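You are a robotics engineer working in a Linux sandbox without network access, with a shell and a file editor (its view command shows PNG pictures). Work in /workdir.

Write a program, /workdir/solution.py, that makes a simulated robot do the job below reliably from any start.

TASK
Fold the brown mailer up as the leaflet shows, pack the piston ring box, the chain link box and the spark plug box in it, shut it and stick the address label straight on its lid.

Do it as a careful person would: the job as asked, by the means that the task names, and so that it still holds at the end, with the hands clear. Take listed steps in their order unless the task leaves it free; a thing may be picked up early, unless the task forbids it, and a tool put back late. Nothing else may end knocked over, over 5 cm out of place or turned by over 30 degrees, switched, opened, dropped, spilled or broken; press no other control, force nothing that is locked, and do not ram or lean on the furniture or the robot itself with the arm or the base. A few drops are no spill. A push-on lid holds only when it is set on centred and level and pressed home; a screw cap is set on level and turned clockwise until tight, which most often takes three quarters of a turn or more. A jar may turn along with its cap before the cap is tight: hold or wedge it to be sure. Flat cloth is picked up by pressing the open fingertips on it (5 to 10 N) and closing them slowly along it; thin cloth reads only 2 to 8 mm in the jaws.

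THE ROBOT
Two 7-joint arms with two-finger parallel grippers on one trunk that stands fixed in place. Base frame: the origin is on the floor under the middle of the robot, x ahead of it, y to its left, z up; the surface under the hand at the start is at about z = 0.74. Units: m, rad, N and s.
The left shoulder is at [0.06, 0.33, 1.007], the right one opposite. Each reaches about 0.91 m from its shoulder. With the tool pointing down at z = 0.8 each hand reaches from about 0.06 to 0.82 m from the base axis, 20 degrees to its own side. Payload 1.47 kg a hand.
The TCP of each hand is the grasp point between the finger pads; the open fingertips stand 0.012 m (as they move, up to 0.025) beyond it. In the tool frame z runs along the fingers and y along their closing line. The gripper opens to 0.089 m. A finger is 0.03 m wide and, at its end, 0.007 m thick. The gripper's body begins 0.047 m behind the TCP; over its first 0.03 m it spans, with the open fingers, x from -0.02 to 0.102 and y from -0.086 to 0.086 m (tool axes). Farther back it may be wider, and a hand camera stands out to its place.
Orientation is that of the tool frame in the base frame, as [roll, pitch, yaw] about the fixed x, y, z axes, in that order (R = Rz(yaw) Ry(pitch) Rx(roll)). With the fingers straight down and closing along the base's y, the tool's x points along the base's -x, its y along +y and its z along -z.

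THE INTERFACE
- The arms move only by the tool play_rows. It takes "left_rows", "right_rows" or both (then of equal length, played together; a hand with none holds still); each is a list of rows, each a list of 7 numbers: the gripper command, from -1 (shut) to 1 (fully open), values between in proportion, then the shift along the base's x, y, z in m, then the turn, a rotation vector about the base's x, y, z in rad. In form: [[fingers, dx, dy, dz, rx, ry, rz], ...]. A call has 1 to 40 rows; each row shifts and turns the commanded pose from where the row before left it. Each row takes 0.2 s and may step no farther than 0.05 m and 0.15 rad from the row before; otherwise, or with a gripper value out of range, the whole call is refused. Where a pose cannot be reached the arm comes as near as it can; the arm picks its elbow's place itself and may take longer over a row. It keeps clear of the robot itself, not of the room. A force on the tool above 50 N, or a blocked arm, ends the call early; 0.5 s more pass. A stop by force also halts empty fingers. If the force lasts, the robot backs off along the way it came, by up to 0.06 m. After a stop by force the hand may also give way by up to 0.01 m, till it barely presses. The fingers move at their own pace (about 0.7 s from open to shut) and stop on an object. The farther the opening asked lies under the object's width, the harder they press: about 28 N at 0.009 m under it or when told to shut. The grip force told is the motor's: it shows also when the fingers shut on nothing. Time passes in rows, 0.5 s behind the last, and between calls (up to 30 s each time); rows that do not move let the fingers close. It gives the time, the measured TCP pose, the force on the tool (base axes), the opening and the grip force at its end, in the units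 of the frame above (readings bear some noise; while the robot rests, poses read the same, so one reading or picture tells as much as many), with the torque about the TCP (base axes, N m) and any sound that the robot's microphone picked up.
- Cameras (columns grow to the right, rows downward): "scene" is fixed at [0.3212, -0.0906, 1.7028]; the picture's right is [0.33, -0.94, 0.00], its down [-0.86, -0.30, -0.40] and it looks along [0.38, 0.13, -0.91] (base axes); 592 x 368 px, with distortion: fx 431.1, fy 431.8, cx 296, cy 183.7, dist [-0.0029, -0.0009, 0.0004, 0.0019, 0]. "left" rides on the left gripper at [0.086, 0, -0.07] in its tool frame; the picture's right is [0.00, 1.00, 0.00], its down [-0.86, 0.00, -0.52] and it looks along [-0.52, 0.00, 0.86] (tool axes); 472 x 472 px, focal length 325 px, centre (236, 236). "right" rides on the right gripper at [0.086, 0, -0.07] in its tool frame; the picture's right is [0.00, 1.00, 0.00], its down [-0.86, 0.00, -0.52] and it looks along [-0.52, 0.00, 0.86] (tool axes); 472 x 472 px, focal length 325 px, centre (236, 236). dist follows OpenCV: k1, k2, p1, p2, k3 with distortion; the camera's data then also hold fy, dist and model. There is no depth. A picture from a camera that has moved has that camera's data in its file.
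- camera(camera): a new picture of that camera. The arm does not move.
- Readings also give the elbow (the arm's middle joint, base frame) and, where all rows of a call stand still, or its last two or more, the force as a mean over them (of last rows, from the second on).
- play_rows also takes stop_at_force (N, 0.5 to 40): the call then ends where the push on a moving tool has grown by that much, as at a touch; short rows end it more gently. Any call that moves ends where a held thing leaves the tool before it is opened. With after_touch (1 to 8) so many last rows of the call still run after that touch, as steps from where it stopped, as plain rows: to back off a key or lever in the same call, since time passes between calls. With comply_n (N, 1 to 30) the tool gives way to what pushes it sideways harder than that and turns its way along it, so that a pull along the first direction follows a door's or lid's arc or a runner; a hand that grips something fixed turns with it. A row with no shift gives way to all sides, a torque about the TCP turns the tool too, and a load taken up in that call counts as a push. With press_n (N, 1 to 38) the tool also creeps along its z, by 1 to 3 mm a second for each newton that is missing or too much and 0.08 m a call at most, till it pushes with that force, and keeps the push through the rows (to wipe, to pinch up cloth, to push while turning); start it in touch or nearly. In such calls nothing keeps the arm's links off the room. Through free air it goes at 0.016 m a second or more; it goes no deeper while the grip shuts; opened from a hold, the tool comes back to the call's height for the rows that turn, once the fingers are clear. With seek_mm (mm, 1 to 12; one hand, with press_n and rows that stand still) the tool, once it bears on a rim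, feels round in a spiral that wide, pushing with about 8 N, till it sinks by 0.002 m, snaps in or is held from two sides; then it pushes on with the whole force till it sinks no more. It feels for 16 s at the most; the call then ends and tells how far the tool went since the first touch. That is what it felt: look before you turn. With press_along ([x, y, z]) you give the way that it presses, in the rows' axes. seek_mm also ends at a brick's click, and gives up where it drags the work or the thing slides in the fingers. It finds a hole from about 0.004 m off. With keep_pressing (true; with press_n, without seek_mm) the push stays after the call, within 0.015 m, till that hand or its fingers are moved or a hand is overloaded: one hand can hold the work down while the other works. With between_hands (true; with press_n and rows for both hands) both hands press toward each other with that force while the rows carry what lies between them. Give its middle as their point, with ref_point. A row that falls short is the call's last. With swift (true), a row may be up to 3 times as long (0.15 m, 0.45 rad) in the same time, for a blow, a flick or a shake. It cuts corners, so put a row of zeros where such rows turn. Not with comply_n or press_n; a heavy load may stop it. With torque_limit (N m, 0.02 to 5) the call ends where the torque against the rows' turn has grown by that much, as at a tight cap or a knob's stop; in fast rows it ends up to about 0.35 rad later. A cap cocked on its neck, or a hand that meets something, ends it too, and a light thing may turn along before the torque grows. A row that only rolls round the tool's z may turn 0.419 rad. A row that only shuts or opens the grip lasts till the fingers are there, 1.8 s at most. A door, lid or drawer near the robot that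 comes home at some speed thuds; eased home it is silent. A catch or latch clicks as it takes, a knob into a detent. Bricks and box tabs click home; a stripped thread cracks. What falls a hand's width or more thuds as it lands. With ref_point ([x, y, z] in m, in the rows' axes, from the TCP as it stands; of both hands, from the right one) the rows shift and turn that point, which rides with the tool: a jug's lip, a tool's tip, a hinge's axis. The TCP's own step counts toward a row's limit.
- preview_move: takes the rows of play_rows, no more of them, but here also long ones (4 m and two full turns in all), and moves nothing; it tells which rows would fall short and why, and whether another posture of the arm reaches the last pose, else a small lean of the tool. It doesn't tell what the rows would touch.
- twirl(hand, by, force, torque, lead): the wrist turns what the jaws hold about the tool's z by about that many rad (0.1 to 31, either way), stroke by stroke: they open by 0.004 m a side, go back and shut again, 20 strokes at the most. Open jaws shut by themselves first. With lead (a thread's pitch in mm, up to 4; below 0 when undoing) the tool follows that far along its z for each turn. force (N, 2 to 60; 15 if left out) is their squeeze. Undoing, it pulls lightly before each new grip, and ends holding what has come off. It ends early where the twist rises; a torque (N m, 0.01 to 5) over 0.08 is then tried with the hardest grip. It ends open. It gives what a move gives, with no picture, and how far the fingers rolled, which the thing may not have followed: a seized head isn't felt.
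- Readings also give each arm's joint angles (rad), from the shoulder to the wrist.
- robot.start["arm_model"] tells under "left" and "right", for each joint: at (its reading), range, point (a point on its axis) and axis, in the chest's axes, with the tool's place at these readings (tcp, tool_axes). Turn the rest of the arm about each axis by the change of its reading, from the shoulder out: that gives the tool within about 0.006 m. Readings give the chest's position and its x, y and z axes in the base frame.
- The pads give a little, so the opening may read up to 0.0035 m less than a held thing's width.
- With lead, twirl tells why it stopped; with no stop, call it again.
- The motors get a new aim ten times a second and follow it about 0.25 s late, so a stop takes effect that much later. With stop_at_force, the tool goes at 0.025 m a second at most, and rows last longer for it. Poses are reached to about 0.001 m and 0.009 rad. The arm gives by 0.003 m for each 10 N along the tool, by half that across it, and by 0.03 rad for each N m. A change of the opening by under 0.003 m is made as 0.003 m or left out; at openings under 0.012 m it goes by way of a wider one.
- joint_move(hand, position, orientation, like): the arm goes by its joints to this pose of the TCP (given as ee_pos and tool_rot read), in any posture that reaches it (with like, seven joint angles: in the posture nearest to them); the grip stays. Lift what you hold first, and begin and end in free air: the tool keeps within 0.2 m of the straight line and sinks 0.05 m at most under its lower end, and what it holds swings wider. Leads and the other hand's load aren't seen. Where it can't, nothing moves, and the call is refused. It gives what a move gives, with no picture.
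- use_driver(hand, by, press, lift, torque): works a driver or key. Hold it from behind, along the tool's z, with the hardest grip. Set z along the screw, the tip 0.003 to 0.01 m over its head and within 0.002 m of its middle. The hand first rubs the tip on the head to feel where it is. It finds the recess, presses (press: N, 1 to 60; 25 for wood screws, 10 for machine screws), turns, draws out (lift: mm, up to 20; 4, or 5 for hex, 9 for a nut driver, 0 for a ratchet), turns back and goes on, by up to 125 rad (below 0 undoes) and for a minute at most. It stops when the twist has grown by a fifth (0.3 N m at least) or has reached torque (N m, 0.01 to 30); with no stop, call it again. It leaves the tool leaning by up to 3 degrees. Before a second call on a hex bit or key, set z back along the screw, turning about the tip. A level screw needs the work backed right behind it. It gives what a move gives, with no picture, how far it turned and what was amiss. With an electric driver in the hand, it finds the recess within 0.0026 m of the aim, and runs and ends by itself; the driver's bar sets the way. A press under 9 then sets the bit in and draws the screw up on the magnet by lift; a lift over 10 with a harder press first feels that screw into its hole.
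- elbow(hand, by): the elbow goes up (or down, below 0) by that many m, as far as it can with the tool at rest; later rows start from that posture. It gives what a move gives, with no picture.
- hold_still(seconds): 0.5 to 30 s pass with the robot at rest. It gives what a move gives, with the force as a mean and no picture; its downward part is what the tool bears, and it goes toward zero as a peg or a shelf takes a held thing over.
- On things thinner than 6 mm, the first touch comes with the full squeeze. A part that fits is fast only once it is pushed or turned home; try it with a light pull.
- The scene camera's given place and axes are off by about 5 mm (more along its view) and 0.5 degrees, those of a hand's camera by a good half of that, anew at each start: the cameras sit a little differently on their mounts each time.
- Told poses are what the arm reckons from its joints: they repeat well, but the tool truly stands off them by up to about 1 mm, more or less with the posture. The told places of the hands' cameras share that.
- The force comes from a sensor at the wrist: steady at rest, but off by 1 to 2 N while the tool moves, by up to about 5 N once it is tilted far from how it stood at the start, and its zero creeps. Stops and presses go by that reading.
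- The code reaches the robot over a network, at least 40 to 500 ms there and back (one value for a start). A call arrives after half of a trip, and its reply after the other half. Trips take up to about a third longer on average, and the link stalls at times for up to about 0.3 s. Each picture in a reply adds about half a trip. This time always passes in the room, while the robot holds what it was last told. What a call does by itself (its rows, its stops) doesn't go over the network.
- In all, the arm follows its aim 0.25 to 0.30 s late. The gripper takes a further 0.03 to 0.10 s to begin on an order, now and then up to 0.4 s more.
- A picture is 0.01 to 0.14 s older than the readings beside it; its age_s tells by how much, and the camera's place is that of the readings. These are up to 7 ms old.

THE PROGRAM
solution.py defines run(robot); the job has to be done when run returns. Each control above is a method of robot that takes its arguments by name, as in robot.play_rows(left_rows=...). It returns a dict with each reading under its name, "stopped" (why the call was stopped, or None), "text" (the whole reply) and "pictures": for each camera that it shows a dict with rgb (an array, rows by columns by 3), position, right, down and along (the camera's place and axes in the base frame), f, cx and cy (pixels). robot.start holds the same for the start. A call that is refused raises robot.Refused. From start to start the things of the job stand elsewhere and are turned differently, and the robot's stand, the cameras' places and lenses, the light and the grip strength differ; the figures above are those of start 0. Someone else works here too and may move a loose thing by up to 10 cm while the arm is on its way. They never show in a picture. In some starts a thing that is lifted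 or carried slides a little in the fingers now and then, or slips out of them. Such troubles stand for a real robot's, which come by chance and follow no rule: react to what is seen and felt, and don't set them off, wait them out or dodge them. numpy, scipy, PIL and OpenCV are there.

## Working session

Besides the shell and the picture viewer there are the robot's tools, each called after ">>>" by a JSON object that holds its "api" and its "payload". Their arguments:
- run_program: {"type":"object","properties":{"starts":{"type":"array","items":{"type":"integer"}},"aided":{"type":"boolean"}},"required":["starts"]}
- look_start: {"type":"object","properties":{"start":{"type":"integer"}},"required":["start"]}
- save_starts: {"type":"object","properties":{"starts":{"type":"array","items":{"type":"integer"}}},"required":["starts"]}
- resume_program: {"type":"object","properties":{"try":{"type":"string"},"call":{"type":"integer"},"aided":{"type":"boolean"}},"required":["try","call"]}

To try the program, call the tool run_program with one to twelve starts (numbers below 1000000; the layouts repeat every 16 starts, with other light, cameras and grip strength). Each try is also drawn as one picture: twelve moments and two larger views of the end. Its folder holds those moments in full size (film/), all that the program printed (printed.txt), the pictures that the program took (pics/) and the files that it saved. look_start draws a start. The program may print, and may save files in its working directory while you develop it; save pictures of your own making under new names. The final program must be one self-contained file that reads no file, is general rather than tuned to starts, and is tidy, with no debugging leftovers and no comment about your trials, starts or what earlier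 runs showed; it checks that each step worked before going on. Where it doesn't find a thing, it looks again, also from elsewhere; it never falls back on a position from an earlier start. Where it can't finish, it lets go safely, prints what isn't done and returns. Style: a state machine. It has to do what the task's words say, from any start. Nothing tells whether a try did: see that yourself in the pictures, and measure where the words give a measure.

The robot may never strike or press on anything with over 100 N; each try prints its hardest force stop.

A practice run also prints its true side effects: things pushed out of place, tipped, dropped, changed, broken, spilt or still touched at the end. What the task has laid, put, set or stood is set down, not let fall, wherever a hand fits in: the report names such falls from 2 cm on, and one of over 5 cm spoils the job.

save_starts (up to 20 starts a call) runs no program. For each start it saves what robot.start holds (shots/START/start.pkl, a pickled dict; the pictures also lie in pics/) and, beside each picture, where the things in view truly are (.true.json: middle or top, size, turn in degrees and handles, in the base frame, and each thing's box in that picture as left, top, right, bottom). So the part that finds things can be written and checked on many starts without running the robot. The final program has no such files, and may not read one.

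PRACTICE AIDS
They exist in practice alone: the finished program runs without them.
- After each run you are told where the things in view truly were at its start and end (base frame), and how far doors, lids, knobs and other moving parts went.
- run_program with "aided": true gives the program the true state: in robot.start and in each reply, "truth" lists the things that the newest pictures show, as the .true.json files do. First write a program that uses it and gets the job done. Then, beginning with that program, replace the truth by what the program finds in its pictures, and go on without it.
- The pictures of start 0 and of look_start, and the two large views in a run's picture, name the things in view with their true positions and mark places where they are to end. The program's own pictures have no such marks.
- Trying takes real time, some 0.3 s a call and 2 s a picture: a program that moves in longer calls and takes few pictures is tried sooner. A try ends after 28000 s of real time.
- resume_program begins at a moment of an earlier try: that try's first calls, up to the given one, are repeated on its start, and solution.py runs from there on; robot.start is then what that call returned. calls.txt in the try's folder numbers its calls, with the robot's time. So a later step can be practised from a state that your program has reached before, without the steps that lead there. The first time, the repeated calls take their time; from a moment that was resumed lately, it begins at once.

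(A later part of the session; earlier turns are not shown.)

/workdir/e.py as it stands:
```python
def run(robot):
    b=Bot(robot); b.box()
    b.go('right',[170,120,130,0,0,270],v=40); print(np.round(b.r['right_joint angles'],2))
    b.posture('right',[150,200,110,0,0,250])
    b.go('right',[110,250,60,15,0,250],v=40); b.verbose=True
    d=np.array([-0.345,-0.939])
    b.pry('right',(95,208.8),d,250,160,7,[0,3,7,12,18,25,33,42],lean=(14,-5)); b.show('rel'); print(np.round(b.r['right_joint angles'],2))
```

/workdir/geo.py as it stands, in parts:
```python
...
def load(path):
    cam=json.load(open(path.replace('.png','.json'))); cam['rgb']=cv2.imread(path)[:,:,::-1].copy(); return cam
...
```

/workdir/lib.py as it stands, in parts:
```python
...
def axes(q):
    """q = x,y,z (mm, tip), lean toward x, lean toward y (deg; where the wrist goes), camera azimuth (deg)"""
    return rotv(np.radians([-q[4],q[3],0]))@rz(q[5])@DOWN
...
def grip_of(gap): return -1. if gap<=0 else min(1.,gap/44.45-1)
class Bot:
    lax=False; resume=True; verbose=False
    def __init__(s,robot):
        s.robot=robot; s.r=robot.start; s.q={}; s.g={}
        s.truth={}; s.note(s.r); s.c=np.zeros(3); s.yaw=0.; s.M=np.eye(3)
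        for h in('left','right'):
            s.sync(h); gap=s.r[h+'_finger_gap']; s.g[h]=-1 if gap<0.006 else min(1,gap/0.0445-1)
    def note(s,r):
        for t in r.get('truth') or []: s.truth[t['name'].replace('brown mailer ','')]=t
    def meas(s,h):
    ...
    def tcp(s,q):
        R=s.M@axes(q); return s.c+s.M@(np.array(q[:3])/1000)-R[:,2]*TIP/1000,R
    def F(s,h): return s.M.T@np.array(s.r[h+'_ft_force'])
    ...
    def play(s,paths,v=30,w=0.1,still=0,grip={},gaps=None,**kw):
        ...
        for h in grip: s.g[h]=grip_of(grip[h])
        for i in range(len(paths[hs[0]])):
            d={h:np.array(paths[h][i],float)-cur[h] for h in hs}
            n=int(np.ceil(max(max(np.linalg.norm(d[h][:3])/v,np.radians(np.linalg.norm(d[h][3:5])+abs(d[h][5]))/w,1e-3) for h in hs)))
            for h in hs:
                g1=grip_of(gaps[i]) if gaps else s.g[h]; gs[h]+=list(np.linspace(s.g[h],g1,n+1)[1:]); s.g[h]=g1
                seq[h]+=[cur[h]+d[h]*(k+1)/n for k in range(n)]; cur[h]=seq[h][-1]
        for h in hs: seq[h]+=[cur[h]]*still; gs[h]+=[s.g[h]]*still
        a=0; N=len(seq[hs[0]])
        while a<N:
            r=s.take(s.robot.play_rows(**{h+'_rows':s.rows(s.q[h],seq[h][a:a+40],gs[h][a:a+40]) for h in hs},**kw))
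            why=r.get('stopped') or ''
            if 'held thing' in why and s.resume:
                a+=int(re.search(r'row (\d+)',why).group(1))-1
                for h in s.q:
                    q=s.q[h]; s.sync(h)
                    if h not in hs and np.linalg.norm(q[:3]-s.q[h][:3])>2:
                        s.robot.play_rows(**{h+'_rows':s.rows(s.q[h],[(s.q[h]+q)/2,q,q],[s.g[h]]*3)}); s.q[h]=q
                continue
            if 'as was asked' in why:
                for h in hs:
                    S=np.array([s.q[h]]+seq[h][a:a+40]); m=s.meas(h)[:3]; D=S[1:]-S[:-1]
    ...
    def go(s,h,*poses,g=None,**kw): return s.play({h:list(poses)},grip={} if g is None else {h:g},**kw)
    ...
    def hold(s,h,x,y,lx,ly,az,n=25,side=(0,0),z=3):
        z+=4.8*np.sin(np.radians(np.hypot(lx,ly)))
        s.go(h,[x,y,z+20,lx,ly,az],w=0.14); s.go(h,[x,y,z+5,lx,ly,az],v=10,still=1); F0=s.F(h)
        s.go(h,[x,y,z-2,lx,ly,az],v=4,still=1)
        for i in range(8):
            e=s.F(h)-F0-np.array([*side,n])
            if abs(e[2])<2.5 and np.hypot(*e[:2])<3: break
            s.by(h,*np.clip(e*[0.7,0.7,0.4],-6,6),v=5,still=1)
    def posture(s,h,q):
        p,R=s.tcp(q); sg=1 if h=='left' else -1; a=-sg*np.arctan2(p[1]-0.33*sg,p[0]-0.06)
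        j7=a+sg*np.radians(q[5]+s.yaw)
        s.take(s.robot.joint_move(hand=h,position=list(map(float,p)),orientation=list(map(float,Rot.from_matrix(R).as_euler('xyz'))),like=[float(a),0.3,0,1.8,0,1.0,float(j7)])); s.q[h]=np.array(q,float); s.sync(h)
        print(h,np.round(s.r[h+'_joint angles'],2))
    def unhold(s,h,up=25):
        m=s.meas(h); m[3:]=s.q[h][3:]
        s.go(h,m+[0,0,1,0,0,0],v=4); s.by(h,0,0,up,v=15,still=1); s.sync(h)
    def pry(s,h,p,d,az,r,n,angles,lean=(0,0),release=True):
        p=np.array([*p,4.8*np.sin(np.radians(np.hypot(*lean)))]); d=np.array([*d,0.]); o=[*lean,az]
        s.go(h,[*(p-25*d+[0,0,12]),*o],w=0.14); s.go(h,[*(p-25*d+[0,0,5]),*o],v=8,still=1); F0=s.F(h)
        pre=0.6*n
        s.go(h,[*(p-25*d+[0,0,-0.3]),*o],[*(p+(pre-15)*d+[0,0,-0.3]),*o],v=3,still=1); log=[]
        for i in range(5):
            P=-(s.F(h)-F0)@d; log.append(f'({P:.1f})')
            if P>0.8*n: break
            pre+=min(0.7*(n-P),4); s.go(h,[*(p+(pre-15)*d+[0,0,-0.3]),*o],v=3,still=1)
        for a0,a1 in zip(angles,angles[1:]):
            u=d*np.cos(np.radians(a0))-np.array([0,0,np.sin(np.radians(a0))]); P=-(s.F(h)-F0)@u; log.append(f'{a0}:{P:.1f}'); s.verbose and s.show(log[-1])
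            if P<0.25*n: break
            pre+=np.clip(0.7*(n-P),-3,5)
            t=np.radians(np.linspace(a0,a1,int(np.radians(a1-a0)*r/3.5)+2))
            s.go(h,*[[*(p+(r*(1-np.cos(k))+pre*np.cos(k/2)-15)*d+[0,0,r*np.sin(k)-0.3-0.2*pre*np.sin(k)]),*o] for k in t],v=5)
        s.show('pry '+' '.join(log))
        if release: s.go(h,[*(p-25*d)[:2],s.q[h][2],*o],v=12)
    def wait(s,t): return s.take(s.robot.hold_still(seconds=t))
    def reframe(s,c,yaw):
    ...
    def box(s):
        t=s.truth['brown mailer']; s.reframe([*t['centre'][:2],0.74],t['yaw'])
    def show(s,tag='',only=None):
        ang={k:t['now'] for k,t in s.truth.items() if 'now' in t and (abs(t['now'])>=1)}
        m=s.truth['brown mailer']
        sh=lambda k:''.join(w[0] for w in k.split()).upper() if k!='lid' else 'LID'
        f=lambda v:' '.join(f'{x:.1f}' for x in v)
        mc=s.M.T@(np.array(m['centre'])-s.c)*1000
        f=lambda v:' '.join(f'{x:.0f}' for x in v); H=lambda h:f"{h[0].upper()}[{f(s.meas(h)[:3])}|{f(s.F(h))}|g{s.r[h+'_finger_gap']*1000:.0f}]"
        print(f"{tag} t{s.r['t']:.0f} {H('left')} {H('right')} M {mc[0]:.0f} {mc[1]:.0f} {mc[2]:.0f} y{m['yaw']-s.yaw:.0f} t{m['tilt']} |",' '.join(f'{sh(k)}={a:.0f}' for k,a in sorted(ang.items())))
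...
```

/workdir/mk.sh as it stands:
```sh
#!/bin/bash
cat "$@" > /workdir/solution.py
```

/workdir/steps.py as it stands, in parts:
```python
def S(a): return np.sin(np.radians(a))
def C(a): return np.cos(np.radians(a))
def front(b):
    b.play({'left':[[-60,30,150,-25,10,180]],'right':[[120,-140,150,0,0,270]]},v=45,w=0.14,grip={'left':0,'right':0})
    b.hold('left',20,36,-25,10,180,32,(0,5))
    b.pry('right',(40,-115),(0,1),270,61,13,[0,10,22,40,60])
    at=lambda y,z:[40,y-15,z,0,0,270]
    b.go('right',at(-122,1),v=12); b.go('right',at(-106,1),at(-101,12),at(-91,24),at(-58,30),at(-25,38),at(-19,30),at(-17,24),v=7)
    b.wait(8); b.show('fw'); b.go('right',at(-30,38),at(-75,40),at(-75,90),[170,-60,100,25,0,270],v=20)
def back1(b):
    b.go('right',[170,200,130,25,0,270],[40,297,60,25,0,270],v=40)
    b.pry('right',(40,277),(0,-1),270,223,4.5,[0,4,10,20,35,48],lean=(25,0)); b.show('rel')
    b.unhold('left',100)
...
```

View /workdir/tmp/a.png

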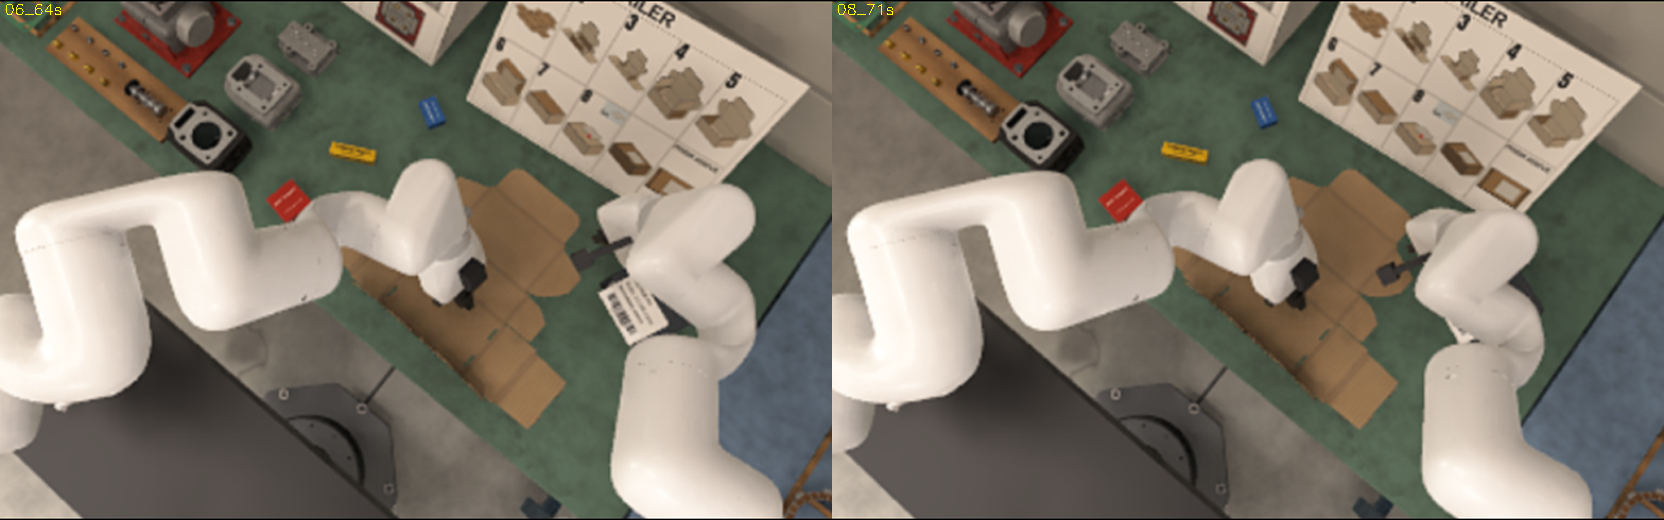

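```bash
cd /workdir; sed -i 's/lean=(14,-5)/lean=(0,0)/; s/\[110,250,60,15,0,250\]/[100,240,90,0,0,250]/; s/(95,208.8)/(93,209.5)/' e.py; ./mk.sh lib.py steps.py e.py
```

```text
(no output)
```

>>> {"api": "resume_program", "payload": {"try": "030_start13", "call": 24, "aided": true}}

```text
start 13: the program ran to its end; ended at 78 s after 11 calls; force stops 0; side effects: parcel is still touched; picture: runs/034_start13/film.png
truly, at the start (base frame, m): brown mailer middle [0.459, -0.053, 0.741], turned -94.0 degrees; piston ring box middle [0.447, 0.264, 0.748], turned -10.0 degrees; brown mailer inside top [0.463, -0.053, 0.743], turned -94.0 degrees; chain link box middle [0.726, 0.177, 0.748], turned 61.0 degrees; spark plug box middle [0.581, 0.235, 0.75], turned -64.0 degrees; address label middle [0.638, -0.281, 0.815], turned -114.0 degrees; brown mailer right outer wall middle [0.45, -0.175, 0.741], turned to -0.0 degrees (shut 90.0, open 0.0); brown mailer right wall top middle [0.447, -0.21, 0.741], turned to 0.0 degrees (shut 90.0, open 0.0); brown mailer right front ear middle [0.367, -0.158, 0.741], turned to -0.0 degrees (shut 90.0, open 0.0); brown mailer right inner wall middle [0.445, -0.244, 0.741], turned to 0.0 degrees (shut 90.0, open 0.0); brown mailer right back ear middle [0.535, -0.17, 0.741], turned to 0.0 degrees (shut 90.0, open 0.0); brown mailer front wall middle [0.374, -0.047, 0.741], turned to 0.0 degrees (shut 90.0, open 0.0); brown mailer left inner wall middle [0.473, 0.138, 0.741], turned to 0.0 degrees (shut 90.0, open 0.0); new cylinder barrel middle [0.44, 0.428, 0.778], turned -90.0 degrees; brown mailer back wall middle [0.544, -0.059, 0.741], turned to -0.0 degrees (shut 90.0, open 0.0); brown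 mailer left wall top middle [0.47, 0.104, 0.741], turned to 0.0 degrees (shut 90.0, open 0.0)
truly, at the end (base frame, m): brown mailer middle [0.461, -0.054, 0.741], turned -94.0 degrees; piston ring box middle [0.447, 0.264, 0.748], turned -10.0 degrees; brown mailer inside top [0.465, -0.054, 0.743], turned -94.0 degrees; chain link box middle [0.726, 0.177, 0.748], turned 61.0 degrees; spark plug box middle [0.581, 0.235, 0.75], turned -64.0 degrees; address label middle [0.638, -0.281, 0.815], turned -114.0 degrees; brown mailer back wall middle [0.546, -0.059, 0.742], turned to 1.0 degrees (shut 90.0, open 0.0); brown mailer right lid wing middle [0.624, -0.167, 0.743], turned to 1.3 degrees (shut 90.0, open 0.0); brown mailer front wall middle [0.404, -0.05, 0.773], turned to 84.5 degrees (shut 90.0, open 0.0); brown mailer right back ear middle [0.538, -0.17, 0.742], turned to 0.2 degrees (shut 90.0, open 0.0); brown mailer right outer wall middle [0.453, -0.176, 0.742], turned to 0.0 degrees (shut 90.0, open 0.0); brown mailer tuck flap middle [0.71, -0.069, 0.742], turned to -0.1 degrees (shut 90.0, open 0.0); brown mailer lid middle [0.63, -0.064, 0.742], turned to -1.4 degrees (shut 90.0, open 0.0); label feeder middle [0.682, -0.301, 0.777], turned -114.0 degrees; brown mailer left outer wall middle [0.468, 0.068, 0.742], turned to 0.1 degrees (shut 90.0, open 0.0); brown mailer right front ear middle [0.394, -0.161, 0.771], turned to -6.3 degrees (shut 90.0, open 0.0)
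truly, parts that move: brown mailer right outer wall turns from 90 (shut) to 0 (open) degrees: -0 at the start, -0 to -0 on the way, 0 at the end; brown mailer right wall top turns from 90 (shut) to 0 (open) degrees: 0 at the start, 0 to 0 on the way, -0 at the end; brown mailer right front ear turns from 90 (shut) to 0 (open) degrees: -0 at the start, -6.3 to -0 on the way, -6.3 at the end; brown mailer right inner wall turns from 90 (shut) to 0 (open) degrees: 0 at the start, 0 to 0 on the way, -0 at the end; brown mailer right back ear turns from 90 (shut) to 0 (open) degrees: 0 at the start, 0 to 0.2 on the way, 0.2 at the end; brown mailer front wall turns from 90 (shut) to 0 (open) degrees: 0 at the start, 0 to 84.5 on the way, 84.5 at the end; brown mailer left inner wall turns from 90 (shut) to 0 (open) degrees: 0 at the start, 0 to 0 on the way, 0 at the end; brown mailer back wall turns from 90 (shut) to 0 (open) degrees: -0 at the start, -0 to 8.2 on the way, 1 at the end
[ 2.38 -0.48 -2.06  1.91 -0.5   1.05 -2.55]
right [ 0.08  0.54  0.15  1.58 -0.09  1.03 -2.5 ]
0:6.1 t69 L[21 34 9|-1 5 33|g0] R[99 223 2|2 6 0|g0] M 0 -1 1 y0 t0 | FW=84 LFE=-6 RFE=-6
3:5.8 t71 L[21 34 9|-1 4 33|g0] R[100 223 10|2 6 -0|g0] M 0 -1 1 y0 t0 | BW=2 FW=84 LFE=-6 LID=2 RFE=-6 RLW=1
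7:6.3 t72 L[21 34 9|-2 4 33|g0] R[100 222 21|3 6 0|g0] M 0 -1 1 y-1 t0 | BW=5 FW=84 LFE=-6 LID=4 RFE=-6 RLW=2
12:6.5 t74 L[20 34 9|-2 4 34|g0] R[100 219 35|4 6 0|g0] M 0 -1 1 y-1 t0 | BW=8 FW=84 LFE=-6 LID=7 RFE=-6 RLW=2
18:-0.3 t76 L[21 34 9|-2 4 33|g0] R[94 210 49|0 0 0|g0] M 0 -1 1 y-1 t0 | BW=1 FW=84 LFE=-6 LID=-1 RFE=-6 RLW=1
pry (6.1) 0:6.1 3:5.8 7:6.3 12:6.5 18:-0.3 t76 L[21 34 9|-2 4 33|g0] R[94 210 49|0 0 0|g0] M 0 -1 1 y-1 t0 | BW=1 FW=84 LFE=-6 LID=-1 RFE=-6 RLW=1
rel t78 L[21 34 9|-2 4 34|g0] R[102 233 49|-0 0 0|g0] M 0 -1 1 y-1 t0 | BW=1 FW=84 LFE=-6 LID=-1 RFE=-6 RLW=1
[ 0.14  0.79  0.16  1.35 -0.14  1.01 -2.41]
```

```bash
cd /workdir; cat > e.py <<'EOF'
import pickle
def run(robot):
    b=Bot(robot); b.box(); D=[]
    def log(h):
        p,R=b.tcp(b.q[h]); r=b.r
        D.append(dict(h=h,p=p,R=R,mp=r[h+'_ee_pos'],mr=r[h+'_tool_rot'],F=r[h+'_ft_force'],T=r[h+'_torque'],j=r[h+'_joint angles']))
    b.play({'left':[[-160,60,200,0,0,-90]],'right':[[160,60,200,0,0,270]]},v=45,w=0.14,grip={'left':0,'right':0})
    for h,q in(('right',[150,-150+230,0,0,0,270]),('right',[20,-20,3,20,0,270]),('right',[20,200,3,0,0,270]),('left',[-20,20,3,-25,10,180]),('left',[-180,0,3,-20,0,-90])):
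        q=np.array(q,float); b.posture(h,q+[0,0,100,0,0,0]); b.go(h,q+[0,0,8,0,0,0],still=2); log(h)
        for d in((0,0,-5),(0,0,-10),(6,0,-10),(-6,0,-10),(0,6,-10),(0,-8,-10),(0,0,8)):
            b.go(h,q+[*d,0,0,0],v=6,still=3); log(h)
        b.go(h,q+[0,0,150,0,0,0]); b.go(h,[(160 if h=='right' else -160),60,200,0,0,270 if h=='right' else -90],v=45,w=.14)
    pickle.dump((D,robot.start['arm_model']),open('comp.pkl','wb'))
EOF
./mk.sh lib.py steps.py e.py
```

```text
(no output)
```

>>> {"api": "run_program", "payload": {"starts": [13], "aided": true}}

```text
start 13: the program crashed; ended at 34 s after 18 calls; force stops 1, the hardest at 50 N; side effects: parcel is still touched; picture: runs/035_start13/film.png
truly, at the start (base frame, m): brown mailer middle [0.459, -0.053, 0.741], turned -94.0 degrees; piston ring box middle [0.447, 0.264, 0.748], turned -10.0 degrees; brown mailer inside top [0.463, -0.053, 0.743], turned -94.0 degrees; chain link box middle [0.726, 0.177, 0.748], turned 61.0 degrees; spark plug box middle [0.581, 0.235, 0.75], turned -64.0 degrees; address label middle [0.638, -0.281, 0.815], turned -114.0 degrees; brown mailer right outer wall middle [0.45, -0.175, 0.741], turned to -0.0 degrees (shut 90.0, open 0.0); brown mailer right wall top middle [0.447, -0.21, 0.741], turned to 0.0 degrees (shut 90.0, open 0.0); brown mailer right front ear middle [0.367, -0.158, 0.741], turned to -0.0 degrees (shut 90.0, open 0.0); brown mailer right inner wall middle [0.445, -0.244, 0.741], turned to 0.0 degrees (shut 90.0, open 0.0); brown mailer right back ear middle [0.535, -0.17, 0.741], turned to 0.0 degrees (shut 90.0, open 0.0); brown mailer front wall middle [0.374, -0.047, 0.741], turned to 0.0 degrees (shut 90.0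, open 0.0); brown mailer left inner wall middle [0.473, 0.138, 0.741], turned to 0.0 degrees (shut 90.0, open 0.0); new cylinder barrel middle [0.44, 0.428, 0.778], turned -90.0 degrees; brown mailer back wall middle [0.544, -0.059, 0.741], turned to -0.0 degrees (shut 90.0, open 0.0); brown mailer left wall top middle [0.47, 0.104, 0.741], turned to 0.0 degrees (shut 90.0, open 0.0)
truly, at the end (base frame, m): brown mailer middle [0.461, -0.052, 0.741], turned -94.0 degrees; piston ring box middle [0.447, 0.264, 0.748], turned -10.0 degrees; brown mailer inside top [0.465, -0.052, 0.743], turned -94.0 degrees; chain link box middle [0.726, 0.177, 0.748], turned 61.0 degrees; spark plug box middle [0.581, 0.235, 0.75], turned -64.0 degrees; address label middle [0.638, -0.281, 0.815], turned -114.0 degrees; brown mailer front wall middle [0.376, -0.045, 0.742], turned to 0.1 degrees (shut 90.0, open 0.0); brown mailer right outer wall middle [0.452, -0.174, 0.742], turned to 0.0 degrees (shut 90.0, open 0.0); brown mailer back wall middle [0.547, -0.058, 0.741], turned to -0.0 degrees (shut 90.0, open 0.0); brown mailer right back ear middle [0.537, -0.169, 0.742], turned to 0.1 degrees (shut 90.0, open 0.0); brown mailer left outer wall middle [0.47, 0.071, 0.742], turned to 0.0 degrees (shut 90.0, open 0.0); brown mailer left front ear middle [0.385, 0.065, 0.742], turned to 0.0 degrees (shut 90.0, open 0.0); brown mailer right inner wall middle [0.447, -0.243, 0.742], turned to -0.0 degrees (shut 90.0, open 0.0); brown mailer left back ear middle [0.553, 0.053, 0.742], turned to 0.0 degrees (shut 90.0, open 0.0); brown mailer left wall top middle [0.473, 0.105, 0.742], turned to -0.0 degrees (shut 90.0, open 0.0); brown mailer lid middle [0.63, -0.064, 0.741],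 turned to 0.0 degrees (shut 90.0, open 0.0)
truly, parts that move: brown mailer right outer wall turns from 90 (shut) to 0 (open) degrees: -0 at the start, -0 to -0 on the way, 0 at the end; brown mailer right wall top turns from 90 (shut) to 0 (open) degrees: 0 at the start, 0 to 0 on the way, -0 at the end; brown mailer right front ear turns from 90 (shut) to 0 (open) degrees: -0 at the start, -0 to -0 on the way, 0 at the end; brown mailer right inner wall turns from 90 (shut) to 0 (open) degrees: 0 at the start, 0 to 0 on the way, -0 at the end; brown mailer right back ear turns from 90 (shut) to 0 (open) degrees: 0 at the start, 0 to 0.1 on the way, 0.1 at the end; brown mailer front wall turns from 90 (shut) to 0 (open) degrees: 0 at the start, 0 to 0.1 on the way, 0.1 at the end; brown mailer left inner wall turns from 90 (shut) to 0 (open) degrees: 0 at the start, 0 to 0 on the way, 0 at the end; brown mailer back wall turns from 90 (shut) to 0 (open) degrees: -0 at the start, -0 to -0 on the way, -0 at the end
right [ 0.09  0.18  0.17  2.14 -0.04  0.82 -2.78]
right [ 0.18 -0.    0.32  2.42  0.54  0.6  -3.  ]
   STOPPED stopped in row 4 (right hand): the force on the tool passed its limit at 50 N (the reading
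stop t33 L[-160 60 200|0 0 0|g0] R[18 -17 4|-0 -0 1|g0] M -1 2 1 y0 t0 | 
Traceback (most recent call last):
  File "solution.py", line 177, in run
    b.go(h,q+[*d,0,0,0],v=6,still=3); log(h)
    ~~~~^^^^^^^^^^^^^^^^^^^^^^^^^^^^
  File "solution.py", line 90, in go
    def go(s,h,*poses,g=None,**kw): return s.play({h:list(poses)},grip={} if g is None else {h:g},**kw)
                                           ~~~~~~^^^^^^^^^^^^^^^^^^^^^^^^^^^^^^^^^^^^^^^^^^^^^^^^^^^^^^
  File "solution.py", line 69, in play
    r=s.take(s.robot.play_rows(**{h+'_rows':s.rows(s.q[h],seq[h][a:a+40],gs[h][a:a+40]) for h in hs},**kw))
  File "solution.py", line 44, in take
    if r.get('stopped') and 'as was asked' not in r['stopped']: print('   STOPPED',r['stopped'][:90]); 'held thing' in r['stopped'] or s.show('stop'); assert s.lax or 'held thing' in r['stopped']
                                                                                                                                                              ^^^^^^^^^^^^^^^^^^^^^^^^^^^^^^^^^^^^^
AssertionError
```

```bash
ls /workdir/runs/035*
```

```text
calls.txt
film
film.png
pics
printed.txt
solution.py
```

```bash
cd /workdir; sed -i 's/for d in((0,0,-5).*/for d in((0,0,-3),(0,4,-4),(0,-5,-5),(5,-4,-6),(-5,-4,-6),(0,-9,-7),(0,0,8)):/; s/b=Bot(robot); b.box(); D=\[\]/b=Bot(robot); b.box(); D=[]; b.lax=True/' e.py; ./mk.sh lib.py steps.py e.py
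```

```text
(no output)
```

>>> {"api": "run_program", "payload": {"starts": [13], "aided": true}}

```text
start 13: the program ran to its end; ended at 114 s after 56 calls; force stops 1, the hardest at 50 N; side effects: none; picture: runs/036_start13/film.png
truly, at the start (base frame, m): brown mailer middle [0.459, -0.053, 0.741], turned -94.0 degrees; piston ring box middle [0.447, 0.264, 0.748], turned -10.0 degrees; brown mailer inside top [0.463, -0.053, 0.743], turned -94.0 degrees; chain link box middle [0.726, 0.177, 0.748], turned 61.0 degrees; spark plug box middle [0.581, 0.235, 0.75], turned -64.0 degrees; address label middle [0.638, -0.281, 0.815], turned -114.0 degrees; brown mailer right outer wall middle [0.45, -0.175, 0.741], turned to -0.0 degrees (shut 90.0, open 0.0); brown mailer right wall top middle [0.447, -0.21, 0.741], turned to 0.0 degrees (shut 90.0, open 0.0); brown mailer right front ear middle [0.367, -0.158, 0.741], turned to -0.0 degrees (shut 90.0, open 0.0); brown mailer right inner wall middle [0.445, -0.244, 0.741], turned to 0.0 degrees (shut 90.0, open 0.0); brown mailer right back ear middle [0.535, -0.17, 0.741], turned to 0.0 degrees (shut 90.0, open 0.0); brown mailer front wall middle [0.374, -0.047, 0.741], turned to 0.0 degrees (shut 90.0, open 0.0); brown mailer left inner wall middle [0.473, 0.138, 0.741], turned to 0.0 degrees (shut 90.0, open 0.0); new cylinder barrel middle [0.44, 0.428, 0.778], turned -90.0 degrees; brown mailer back wall middle [0.544, -0.059, 0.741], turned to -0.0 degrees (shut 90.0, open 0.0); brown mailer left wall top middle [0.47, 0.104, 0.741], turned to 0.0 degrees (shut 90.0, open 0.0)
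truly, at the end (base frame, m): brown mailer middle [0.449, -0.051, 0.742], turned -94.0 degrees; piston ring box middle [0.447, 0.264, 0.748], turned -10.0 degrees; brown mailer inside top [0.453, -0.051, 0.743], turned -94.0 degrees; chain link box middle [0.726, 0.177, 0.748], turned 61.0 degrees; spark plug box middle [0.581, 0.235, 0.75], turned -64.0 degrees; address label middle [0.638, -0.281, 0.815], turned -114.0 degrees; brown mailer left back ear middle [0.541, 0.054, 0.742], turned to 0.0 degrees (shut 90.0, open 0.0); brown mailer right back ear middle [0.526, -0.168, 0.742], turned to 0.1 degrees (shut 90.0, open 0.0); brown mailer right wall top middle [0.439, -0.208, 0.742], turned to 0.0 degrees (shut 90.0, open 0.0); brown mailer left wall top middle [0.46, 0.106, 0.742], turned to -0.1 degrees (shut 90.0, open 0.0); brown mailer right inner wall middle [0.436, -0.242, 0.742], turned to 0.0 degrees (shut 90.0, open 0.0); brown mailer left inner wall middle [0.463, 0.14, 0.742], turned to 0.1 degrees (shut 90.0, open 0.0); brown mailer left outer wall middle [0.458, 0.072, 0.742], turned to -0.0 degrees (shut 90.0, open 0.0); brown mailer right outer wall middle [0.441, -0.173, 0.741], turned to 0.0 degrees (shut 90.0, open 0.0); brown mailer left lid wing middle [0.626, 0.04, 0.742], turned to 0.0 degrees (shut 90.0, open 0.0); brown mailer right lid wing middle [0.612, -0.165, 0.742], turned to 0.1 degrees (shut 90.0, open 0.0)
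truly, parts that move: brown mailer right outer wall turns from 90 (shut) to 0 (open) degrees: -0 at the start, -0 to 0.1 on the way, 0 at the end; brown mailer right wall top turns from 90 (shut) to 0 (open) degrees: 0 at the start, 0 to 0 on the way, 0 at the end; brown mailer right front ear turns from 90 (shut) to 0 (open) degrees: -0 at the start, -0 to -0 on the way, 0 at the end; brown mailer right inner wall turns from 90 (shut) to 0 (open) degrees: 0 at the start, 0 to 0 on the way, 0 at the end; brown mailer right back ear turns from 90 (shut) to 0 (open) degrees: 0 at the start, 0 to 0.1 on the way, 0.1 at the end; brown mailer front wall turns from 90 (shut) to 0 (open) degrees: 0 at the start, 0 to 0.1 on the way, 0.1 at the end; brown mailer left inner wall turns from 90 (shut) to 0 (open) degrees: 0 at the start, 0 to 0.4 on the way, 0.1 at the end; brown mailer back wall turns from 90 (shut) to 0 (open) degrees: -0 at the start, -0 to 0.1 on the way, 0 at the end
right [ 0.09  0.18  0.17  2.14 -0.04  0.82 -2.78]
right [ 0.18 -0.    0.32  2.42  0.54  0.6  -3.  ]
   STOPPED stopped in row 4 (right hand): the force on the tool passed its limit at 50 N (the reading
stop t34 L[-160 60 200|-0 0 0|g0] R[17 -20 4|-0 -1 3|g0] M -3 1 1 y0 t0 | 
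right [ 0.14  0.72  0.35  1.34 -0.25  1.12 -2.55]
left [0.3  0.39 0.27 1.91 0.49 0.87 1.73]
left [-1.12  0.48  1.47  2.34 -0.23  0.67 -2.72]
```

```bash
cd /workdir; cat > kin.py <<'EOF'
import numpy as np, pickle
from scipy.spatial.transform import Rotation as Rot
MODEL=pickle.load(open('/workdir/shots/13/start.pkl','rb'))['arm_model']; CH=np.array([0,0,1.007])
def fk(h,j,m=MODEL):
    m=m[h]; R=np.eye(3); t=np.zeros(3); P=[];A=[]
    for p,a,d in zip(np.array(m['point']),np.array(m['axis']),np.array(j)-m['at']):
        P.append(R@p+t); A.append(R@a); r=Rot.from_rotvec(a/np.linalg.norm(a)*d).as_matrix(); t=t+R@(p-r@p); R=R@r
    return R@m['tcp']+t+CH,R@np.array(m['tool_axes']).T,np.array(P)+CH,np.array(A)
def jac(h,j,m=MODEL):
    p,R,P,A=fk(h,j,m); return np.vstack([np.cross(A,p-P).T,A.T])
EOF
cat > tmp/c.py <<'EOF'
import sys; sys.path.insert(0,'/workdir')
from kin import *
from scipy.optimize import nnls
np.set_printoptions(precision=2,suppress=True,linewidth=200)
D,m=pickle.load(open('/workdir/runs/036_start13/comp.pkl','rb'))
X=[];Y=[]
for i,d in enumerate(D):
    e=np.r_[np.array(d['mp'])-d['p'],Rot.from_matrix(Rot.from_euler('xyz',d['mr']).as_matrix()@d['R'].T).as_rotvec()]; W=np.r_[d['F'],d['T']]
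    if i%8==0: e0,W0=e,W; continue
    J=jac(d['h'],d['j']); X.append(J*(J.T@(W-W0))*np.array([1,1,1,.1,.1,.1])[:,None]*1000); Y.append((e-e0)*np.array([1,1,1,.1,.1,.1])*1000); d['W']=W-W0
c,r=nnls(np.vstack(X),np.hstack(Y)); print(1/np.maximum(c,1e-9),r/np.sqrt(len(X)*6))
for x,y,d in zip(X,Y,[d for d in D if 'W' in d]): print(d['W'][:3].round(0),y[:3],(x@c)[:3])
EOF
python3 tmp/c.py
```

```text
[ 843.01  511.63  634.38 1206.57  604.42  263.58   34.26] 0.7965220045030676
[-3. -1.  6.] [0.4 0.4 2.7] [1.15 0.18 2.29]
[-5. -0.  9.] [0.01 1.18 3.8 ] [1.04 1.   3.11]
[ 4. -0.  6.] [4.89 0.45 5.  ] [4.72 0.18 5.03]
[1. 4. 9.] [3.74 4.41 6.  ] [3.65 4.02 5.44]
[-1. -6. 11.] [ 3.14 -3.77  5.9 ] [ 4.2  -3.51  5.04]
[5. 1. 9.] [6.18 0.87 6.9 ] [6.45 1.31 7.1 ]
[-0. -0. -0.] [ 0.2  0.  -0.2] [-0.18 -0.17 -0.26]
[-2. -0.  8.] [0.5 0.3 3.2] [1.43 0.93 2.2 ]
[-4.  1. 10.] [-0.29  0.58  4.2 ] [0.4  2.13 2.37]
[ 4. -0.  9.] [ 4.49 -0.45  5.2 ] [ 5.35 -0.14  4.15]
[ 1.  4. 11.] [3.14 3.01 6.2 ] [3.43 2.61 4.35]
[-1.  0.  2.] [-0.53 -0.12 -0.08] [-0.14  0.59  0.4 ]
[ 5.  1. 13.] [7.18 1.47 7.1 ] [7.28 0.91 5.72]
[-0.  0. -0.] [-0.7  0.3 -1.1] [-0.18  0.05 -0.1 ]
[-1. -1.  3.] [0.4 0.3 2.7] [1.09 0.18 2.35]
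[-2. -0.  5.] [0.21 0.38 3.4 ] [1.13 1.15 3.76]
[ 2. -0.  5.] [ 2.29 -0.55  4.6 ] [3.32 0.46 5.45]
[0. 2. 7.] [1.44 3.21 5.5 ] [2.55 4.08 6.99]
[-0. -4.  8.] [ 2.14 -1.97  5.3 ] [ 4.05 -1.8   6.66]
[3. 1. 7.] [3.08 1.67 6.6 ] [4.34 2.01 7.88]
[-0. -0.  0.] [-0.5 -0.5  0.5] [-0.06 -0.13 -0.11]
[-4.  3. 17.] [ 1.7 -0.6  9.5] [ 3.01 -2.98  8.77]
[-6.  3. 18.] [ 1.01 -1.32 10.6 ] [ 1.81 -3.53  8.53]
[ 5. -0. 15.] [ 9.19 -1.85 11.7 ] [ 9.25 -1.9  11.7 ]
[ 3.  7. 18.] [ 8.64  2.91 12.6 ] [10.3   1.25 11.02]
[ 4. -5. 15.] [ 6.54 -5.37 13.1 ] [ 6.32 -5.17 11.93]
[ 7.  0. 17.] [10.38 -0.53 13.8 ] [11.11 -1.39 12.87]
[ 0. -0.  0.] [ 0.8 -0.1  0.1] [-0.08 -0.06 -0.01]
[-3.  1.  9.] [0.7 0.  3.1] [ 0.53 -1.02  1.27]
[-4.  1. 11.] [ 0.31 -0.92  3.9 ] [ 0.3  -1.57  1.53]
[ 4. -1.  9.] [ 4.69 -0.55  5.2 ] [ 3.88 -1.39  3.22]
[ 0.  5. 14.] [3.84 1.91 5.7 ] [3.88 0.9  2.68]
[ 0. -5. 12.] [ 2.44 -3.67  5.8 ] [ 2.14 -4.5   3.54]
[ 5.  2. 13.] [7.48 0.87 6.8 ] [ 5.83 -0.25  4.08]
[ 0. -0. -0.] [ 0.2  0.8 -0.1] [-0.03 -0.03 -0.01]
```

```bash
cd /workdir; python3 - <<'EOF'
s=open('lib.py').read()
a=s.index("    def pry("); b=s.index("    def wait(")
s=s[:a]+'''    def radial(s,h,p):
        u=s.M.T@(np.array([0.06,0.33 if h=='left' else -0.33,0])-s.c)*1000; u=np.array(p[:2])-u[:2]; return np.r_[u/np.linalg.norm(u),0]
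    def pry(s,h,p,d,az,r,n,angles,lean=(0,0),release=True):
        p=np.array([*p,4.8*np.sin(np.radians(np.hypot(*lean)))]); d=np.array([*d,0.]); o=[*lean,az]
        s.go(h,[*(p-25*d+[0,0,12]),*o],w=0.14); s.go(h,[*(p-25*d+[0,0,5]),*o],v=8,still=1); F0=s.F(h)
        pre=0.6*n; dz=-0.3-0.4*n*max(-d@s.radial(h,p),0)
        s.go(h,[*(p-25*d+[0,0,-0.3]),*o],[*(p-17*d+[0,0,-0.3+0.4*dz]),*o],[*(p+(pre-15)*d+[0,0,dz]),*o],v=3,still=1); log=[]
        for i in range(5):
            P=-(s.F(h)-F0)@d; log.append(f'({P:.1f})')
            if P>0.8*n: break
            pre+=min(0.7*(n-P),4); s.go(h,[*(p+(pre-15)*d+[0,0,dz]),*o],v=3,still=1)
        for a0,a1 in zip(angles,angles[1:]):
            u=d*np.cos(np.radians(a0))-np.array([0,0,np.sin(np.radians(a0))]); P=-(s.F(h)-F0)@u; log.append(f'{a0}:{P:.1f}'); s.verbose and s.show(log[-1])
            if P<0.25*n: break
            pre+=np.clip(0.7*(n-P),-3,5)
            t=np.radians(np.linspace(a0,a1,int(np.radians(a1-a0)*r/3.5)+2))
            s.go(h,*[[*(p+(r*(1-np.cos(k))+pre*np.cos(k/2)-15)*d+[0,0,r*np.sin(k)+dz-0.2*pre*np.sin(k)]),*o] for k in t],v=5)
        s.show('pry '+' '.join(log))
        if release: s.go(h,[*(p-25*d)[:2],s.q[h][2],*o],v=12)
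'''+s[b:]
s=s.replace("""        s.go(h,[x,y,z-2,lx,ly,az],v=4,still=1)
""","""        k=0.7*n; s.go(h,[*(np.array([x,y,z-1-0.45*k])-0.33*k*s.radial(h,(x,y))-0.5*np.r_[side,0]),lx,ly,az],v=3,still=1)
""")
open('lib.py','w').write(s)
s=open('steps.py').read()
s=s[:s.index('def back1')]+'''def back1(b):
    b.unhold('left',90)
    b.play({'left':[[-20,-10,110,0,-8,-90]],'right':[[130,120,130,0,0,70]]},v=45,w=0.14); b.box()
    b.posture('right',[110,235,100,0,0,70])
    b.hold('left',-10,-25,0,-8,-90,25); b.show('hold')
    b.pry('right',(93,209.5),(-0.345,-0.939),70,160,7,[0,4,10,17,25,33,42],lean=(0,0)); b.show('rel')
def back2(b):
    edge=lambda a,h:[98,54+158*C(a)+14,158*S(a)-h,0,0,70]
    b.go('right',[102,233,15,0,0,70],edge(17,25),v=15); b.show('eng')
    for a in(30,45,60,75): b.go('right',edge(a-7,25),edge(a,25),v=10); b.show(a)
EOF
'''.replace('EOF\n','')
open('steps.py','w').write(s)
EOF
tail -12 steps.py
```

```text
  File "<stdin>", line 28
    s=s[:s.index('def back1')]+'''def back1(b):
                               ^
SyntaxError: unterminated triple-quoted string literal (detected at line 37)
bash: unexpected EOF while looking for matching `''
```

```bash
cd /workdir; python3 - <<'EOF'
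s=open('lib.py').read()
a=s.index("    def pry("); b=s.index("    def wait(")
s=s[:a]+'''    def radial(s,h,p):
        u=s.M.T@(np.array([0.06,0.33 if h=='left' else -0.33,0])-s.c)*1000; u=np.array(p[:2])-u[:2]; return np.r_[u/np.linalg.norm(u),0]
    def pry(s,h,p,d,az,r,n,angles,lean=(0,0),release=True):
        p=np.array([*p,4.8*np.sin(np.radians(np.hypot(*lean)))]); d=np.array([*d,0.]); o=[*lean,az]
        s.go(h,[*(p-25*d+[0,0,12]),*o],w=0.14); s.go(h,[*(p-25*d+[0,0,5]),*o],v=8,still=1); F0=s.F(h)
        pre=0.6*n; dz=-0.3-0.4*n*max(-d@s.radial(h,p),0)
        s.go(h,[*(p-25*d+[0,0,-0.3]),*o],[*(p-17*d+[0,0,-0.3+0.4*dz]),*o],[*(p+(pre-15)*d+[0,0,dz]),*o],v=3,still=1); log=[]
        for i in range(5):
            P=-(s.F(h)-F0)@d; log.append(f'({P:.1f})')
            if P>0.8*n: break
            pre+=min(0.7*(n-P),4); s.go(h,[*(p+(pre-15)*d+[0,0,dz]),*o],v=3,still=1)
        for a0,a1 in zip(angles,angles[1:]):
            u=d*np.cos(np.radians(a0))-np.array([0,0,np.sin(np.radians(a0))]); P=-(s.F(h)-F0)@u; log.append(f'{a0}:{P:.1f}'); s.verbose and s.show(log[-1])
            if P<0.25*n: break
            pre+=np.clip(0.7*(n-P),-3,5)
            t=np.radians(np.linspace(a0,a1,int(np.radians(a1-a0)*r/3.5)+2))
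            s.go(h,*[[*(p+(r*(1-np.cos(k))+pre*np.cos(k/2)-15)*d+[0,0,r*np.sin(k)+dz-0.2*pre*np.sin(k)]),*o] for k in t],v=5)
        s.show('pry '+' '.join(log))
        if release: s.go(h,[*(p-25*d)[:2],s.q[h][2],*o],v=12)
'''+s[b:]
s=s.replace("""        s.go(h,[x,y,z-2,lx,ly,az],v=4,still=1)
""","""        k=0.7*n; s.go(h,[*(np.array([x,y,z-1-0.45*k])-0.33*k*s.radial(h,(x,y))-0.5*np.r_[side,0]),lx,ly,az],v=3,still=1)
""")
open('lib.py','w').write(s)
s=open('steps.py').read()
s=s[:s.index('def back1')]+'''def back1(b):
    b.unhold('left',90)
    b.play({'left':[[-20,-10,110,0,-8,-90]],'right':[[130,120,130,0,0,70]]},v=45,w=0.14); b.box()
    b.posture('right',[110,235,100,0,0,70])
    b.hold('left',-10,-25,0,-8,-90,25); b.show('hold')
    b.pry('right',(93,209.5),(-0.345,-0.939),70,160,7,[0,4,10,17,25,33,42],lean=(0,0)); b.show('rel')
def back2(b):
    edge=lambda a,h:[98,54+158*C(a)+14,158*S(a)-h,0,0,70]
    b.go('right',[102,233,15,0,0,70],edge(17,25),v=15); b.show('eng')
    for a in(30,45,60,75): b.go('right',edge(a-7,25),edge(a,25),v=10); b.show(a)
'''
open('steps.py','w').write(s)
EOF
cat > e.py <<'EOF'
def run(robot):
    b=Bot(robot); b.box(); front(b); b.verbose=True
    back1(b); back2(b)
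EOF
./mk.sh lib.py steps.py e.py; sed -i 's/\[170,-60,100,25,0,270\]/[120,-75,100,0,0,270]/' steps.py;  ./mk.sh lib.py steps.py e.py
```

```text
(no output)
```

>>> {"api": "run_program", "payload": {"starts": [13], "aided": true}}

```text
start 13: the program crashed; ended at 62 s after 22 calls; force stops 1, the hardest at 63 N; side effects: none; picture: runs/037_start13/film.png
truly, at the start (base frame, m): brown mailer middle [0.459, -0.053, 0.741], turned -94.0 degrees; piston ring box middle [0.447, 0.264, 0.748], turned -10.0 degrees; brown mailer inside top [0.463, -0.053, 0.743], turned -94.0 degrees; chain link box middle [0.726, 0.177, 0.748], turned 61.0 degrees; spark plug box middle [0.581, 0.235, 0.75], turned -64.0 degrees; address label middle [0.638, -0.281, 0.815], turned -114.0 degrees; brown mailer right outer wall middle [0.45, -0.175, 0.741], turned to -0.0 degrees (shut 90.0, open 0.0); brown mailer right wall top middle [0.447, -0.21, 0.741], turned to 0.0 degrees (shut 90.0, open 0.0); brown mailer right front ear middle [0.367, -0.158, 0.741], turned to -0.0 degrees (shut 90.0, open 0.0); brown mailer right inner wall middle [0.445, -0.244, 0.741], turned to 0.0 degrees (shut 90.0, open 0.0); brown mailer right back ear middle [0.535, -0.17, 0.741], turned to 0.0 degrees (shut 90.0, open 0.0); brown mailer front wall middle [0.374, -0.047, 0.741], turned to 0.0 degrees (shut 90.0, open 0.0); brown mailer left inner wall middle [0.473, 0.138, 0.741], turned to 0.0 degrees (shut 90.0, open 0.0); new cylinder barrel middle [0.44, 0.428, 0.778], turned -90.0 degrees; brown mailer back wall middle [0.544, -0.059, 0.741], turned to -0.0 degrees (shut 90.0, open 0.0); brown mailer left wall top middle [0.47, 0.104, 0.741], turned to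 0.0 degrees (shut 90.0, open 0.0)
truly, at the end (base frame, m): brown mailer middle [0.46, -0.053, 0.741], turned -93.0 degrees; piston ring box middle [0.447, 0.264, 0.748], turned -10.0 degrees; brown mailer inside top [0.464, -0.054, 0.743], turned -93.0 degrees; chain link box middle [0.726, 0.177, 0.748], turned 61.0 degrees; spark plug box middle [0.581, 0.235, 0.75], turned -64.0 degrees; address label middle [0.638, -0.281, 0.815], turned -114.0 degrees; brown mailer right front ear middle [0.394, -0.161, 0.771], turned to -8.0 degrees (shut 90.0, open 0.0); brown mailer front wall middle [0.404, -0.05, 0.773], turned to 85.0 degrees (shut 90.0, open 0.0); brown mailer right outer wall middle [0.453, -0.176, 0.742], turned to 0.0 degrees (shut 90.0, open 0.0); brown mailer back wall middle [0.546, -0.058, 0.742], turned to 0.0 degrees (shut 90.0, open 0.0); brown mailer right wall top middle [0.451, -0.211, 0.742], turned to -0.0 degrees (shut 90.0, open 0.0); brown mailer right back ear middle [0.538, -0.169, 0.742], turned to 0.1 degrees (shut 90.0, open 0.0); brown mailer right inner wall middle [0.449, -0.245, 0.742], turned to -0.0 degrees (shut 90.0, open 0.0); brown mailer left front ear middle [0.407, 0.061, 0.771], turned to -8.0 degrees (shut 90.0, open 0.0); brown mailer left back ear middle [0.551, 0.053, 0.742], turned to 0.0 degrees (shut 90.0, open 0.0); brown mailer left outer wall middle [0.468, 0.069, 0.742], turned to 0.1 degrees (shut 90.0, open 0.0)
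truly, parts that move: brown mailer right outer wall turns from 90 (shut) to 0 (open) degrees: -0 at the start, -0 to 0.1 on the way, 0 at the end; brown mailer right wall top turns from 90 (shut) to 0 (open) degrees: 0 at the start, 0 to 0 on the way, -0 at the end; brown mailer right front ear turns from 90 (shut) to 0 (open) degrees: -0 at the start, -20.9 to -0 on the way, -8 at the end; brown mailer right inner wall turns from 90 (shut) to 0 (open) degrees: 0 at the start, 0 to 0 on the way, -0 at the end; brown mailer right back ear turns from 90 (shut) to 0 (open) degrees: 0 at the start, 0 to 0.1 on the way, 0.1 at the end; brown mailer front wall turns from 90 (shut) to 0 (open) degrees: 0 at the start, 0 to 144 on the way, 85 at the end; brown mailer left inner wall turns from 90 (shut) to 0 (open) degrees: 0 at the start, 0 to 0 on the way, 0 at the end; brown mailer back wall turns from 90 (shut) to 0 (open) degrees: -0 at the start, -0 to 0.1 on the way, 0 at the end
pry (15.2) 0:15.2 10:11.0 22:13.4 40:16.9 t31 L[20 37 9|0 6 30|g0] R[40 -98 53|-0 -4 1|g0] M -0 2 1 y1 t0 | FW=62
fw t48 L[20 37 9|-0 6 29|g0] R[39 -31 29|2 -3 9|g0] M -0 1 1 y1 t0 | FW=144 LFE=-21 RFE=-21
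   STOPPED stopped in row 25 (left hand): the force on the tool passed its limit at 63 N (the reading
stop t62 L[-25 35 109|-2 3 1|g0] R[108 24 114|-1 -1 -1|g0] M -0 1 1 y1 t0 | FW=85 LFE=-8 RFE=-8
Traceback (most recent call last):
  File "solution.py", line 168, in run
    back1(b); back2(b)
    ~~~~~^^^
  File "solution.py", line 158, in back1
    b.play({'left':[[-20,-10,110,0,-8,-90]],'right':[[130,120,130,0,0,70]]},v=45,w=0.14); b.box()
    ~~~~~~^^^^^^^^^^^^^^^^^^^^^^^^^^^^^^^^^^^^^^^^^^^^^^^^^^^^^^^^^^^^^^^^^^^^^^^^^^^^^^
  File "solution.py", line 69, in play
    r=s.take(s.robot.play_rows(**{h+'_rows':s.rows(s.q[h],seq[h][a:a+40],gs[h][a:a+40]) for h in hs},**kw))
  File "solution.py", line 44, in take
    if r.get('stopped') and 'as was asked' not in r['stopped']: print('   STOPPED',r['stopped'][:90]); 'held thing' in r['stopped'] or s.show('stop'); assert s.lax or 'held thing' in r['stopped']
                                                                                                                                                              ^^^^^^^^^^^^^^^^^^^^^^^^^^^^^^^^^^^^^
AssertionError
```

```bash
cd /workdir; python3 - <<'EOF'
s=open('lib.py').read()
s=s.replace("class Bot:","""def hull(gap):
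    g=gap/2; B=[((-15,15),(-g-13,g+13),(0,36)),((-15,15),(-g-21,g+21),(36,50)),((-15,15),(-g-33,g+33),(50,67)),((-20,20),(-50-.8*g,50+.8*g),(74,105)),((-40,40),(-50,50),(102,175)),((-55,-30),(-25,25),(110,165)),((62,108),(-23,23),(76,125)),((30,70),(-15,15),(105,135)),((-45,45),(-45,45),(175,300))]
    B=np.array(B,float)*np.array([1,1,-1])[:,None]; B.sort(-1); P=[]
    for b in B:
        G=np.stack(np.meshgrid(*[np.linspace(a,c,int((c-a)/15)+2) for a,c in b],indexing='ij'),-1); m=np.ones(G.shape[:3],bool); m[1:-1,1:-1,1:-1]=False; P.append(G[m])
    return B,np.vstack(P)
def apart(q1,g1,q2,g2):
    B,_=hull(g1); _,P=hull(g2); L=(P@axes(q2).T+q2[:3]-q1[:3])@axes(q1)
    return np.linalg.norm(np.maximum(0,np.maximum(B[None,:,:,0]-L[:,None],L[:,None]-B[None,:,:,1])),axis=-1).min()
class Bot:""")
s=s.replace("        a=0; N=len(seq[hs[0]])\n","""        a=0; N=len(seq[hs[0]])
        for i in range(N-1,-1,-2):
            Q={h:(seq[h][i],(gs[h][i]+1)*44.45) if h in hs else (s.meas(h),(s.g[h]+1)*44.45) for h in s.q}; d=apart(*Q['left'],*Q['right'])
            assert d>1,('hands meet',Q)
            if d<8: print('   close',round(d),*[np.round(Q[h][0]).astype(int) for h in Q]); break
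""")
open('lib.py','w').write(s)
s=open('steps.py').read()
s=s.replace("""b.play({'left':[[-20,-10,110,0,-8,-90]],'right':[[130,120,130,0,0,70]]},v=45,w=0.14); b.box()""","""b.play({'left':[[-110,10,110,0,0,150],[-110,0,110,0,-8,-90]],'right':[[170,30,130,0,0,270],[170,150,130,0,0,70]]},v=45,w=0.14); b.box()
    b.go('left',[-10,-25,100,0,-8,-90])""")
open('steps.py','w').write(s)
EOF
cat > e.py <<'EOF'
def run(robot):
    b=Bot(robot); b.box(); b.verbose=True
    back1(b); back2(b)
EOF
./mk.sh lib.py steps.py e.py; tail -5 runs/037_start13/calls.txt
```

```text
18 48.5 s hold_still
19 51.6 s play_rows
20 54.0 s play_rows
21 56.2 s play_rows
22 61.7 s play_rows
```

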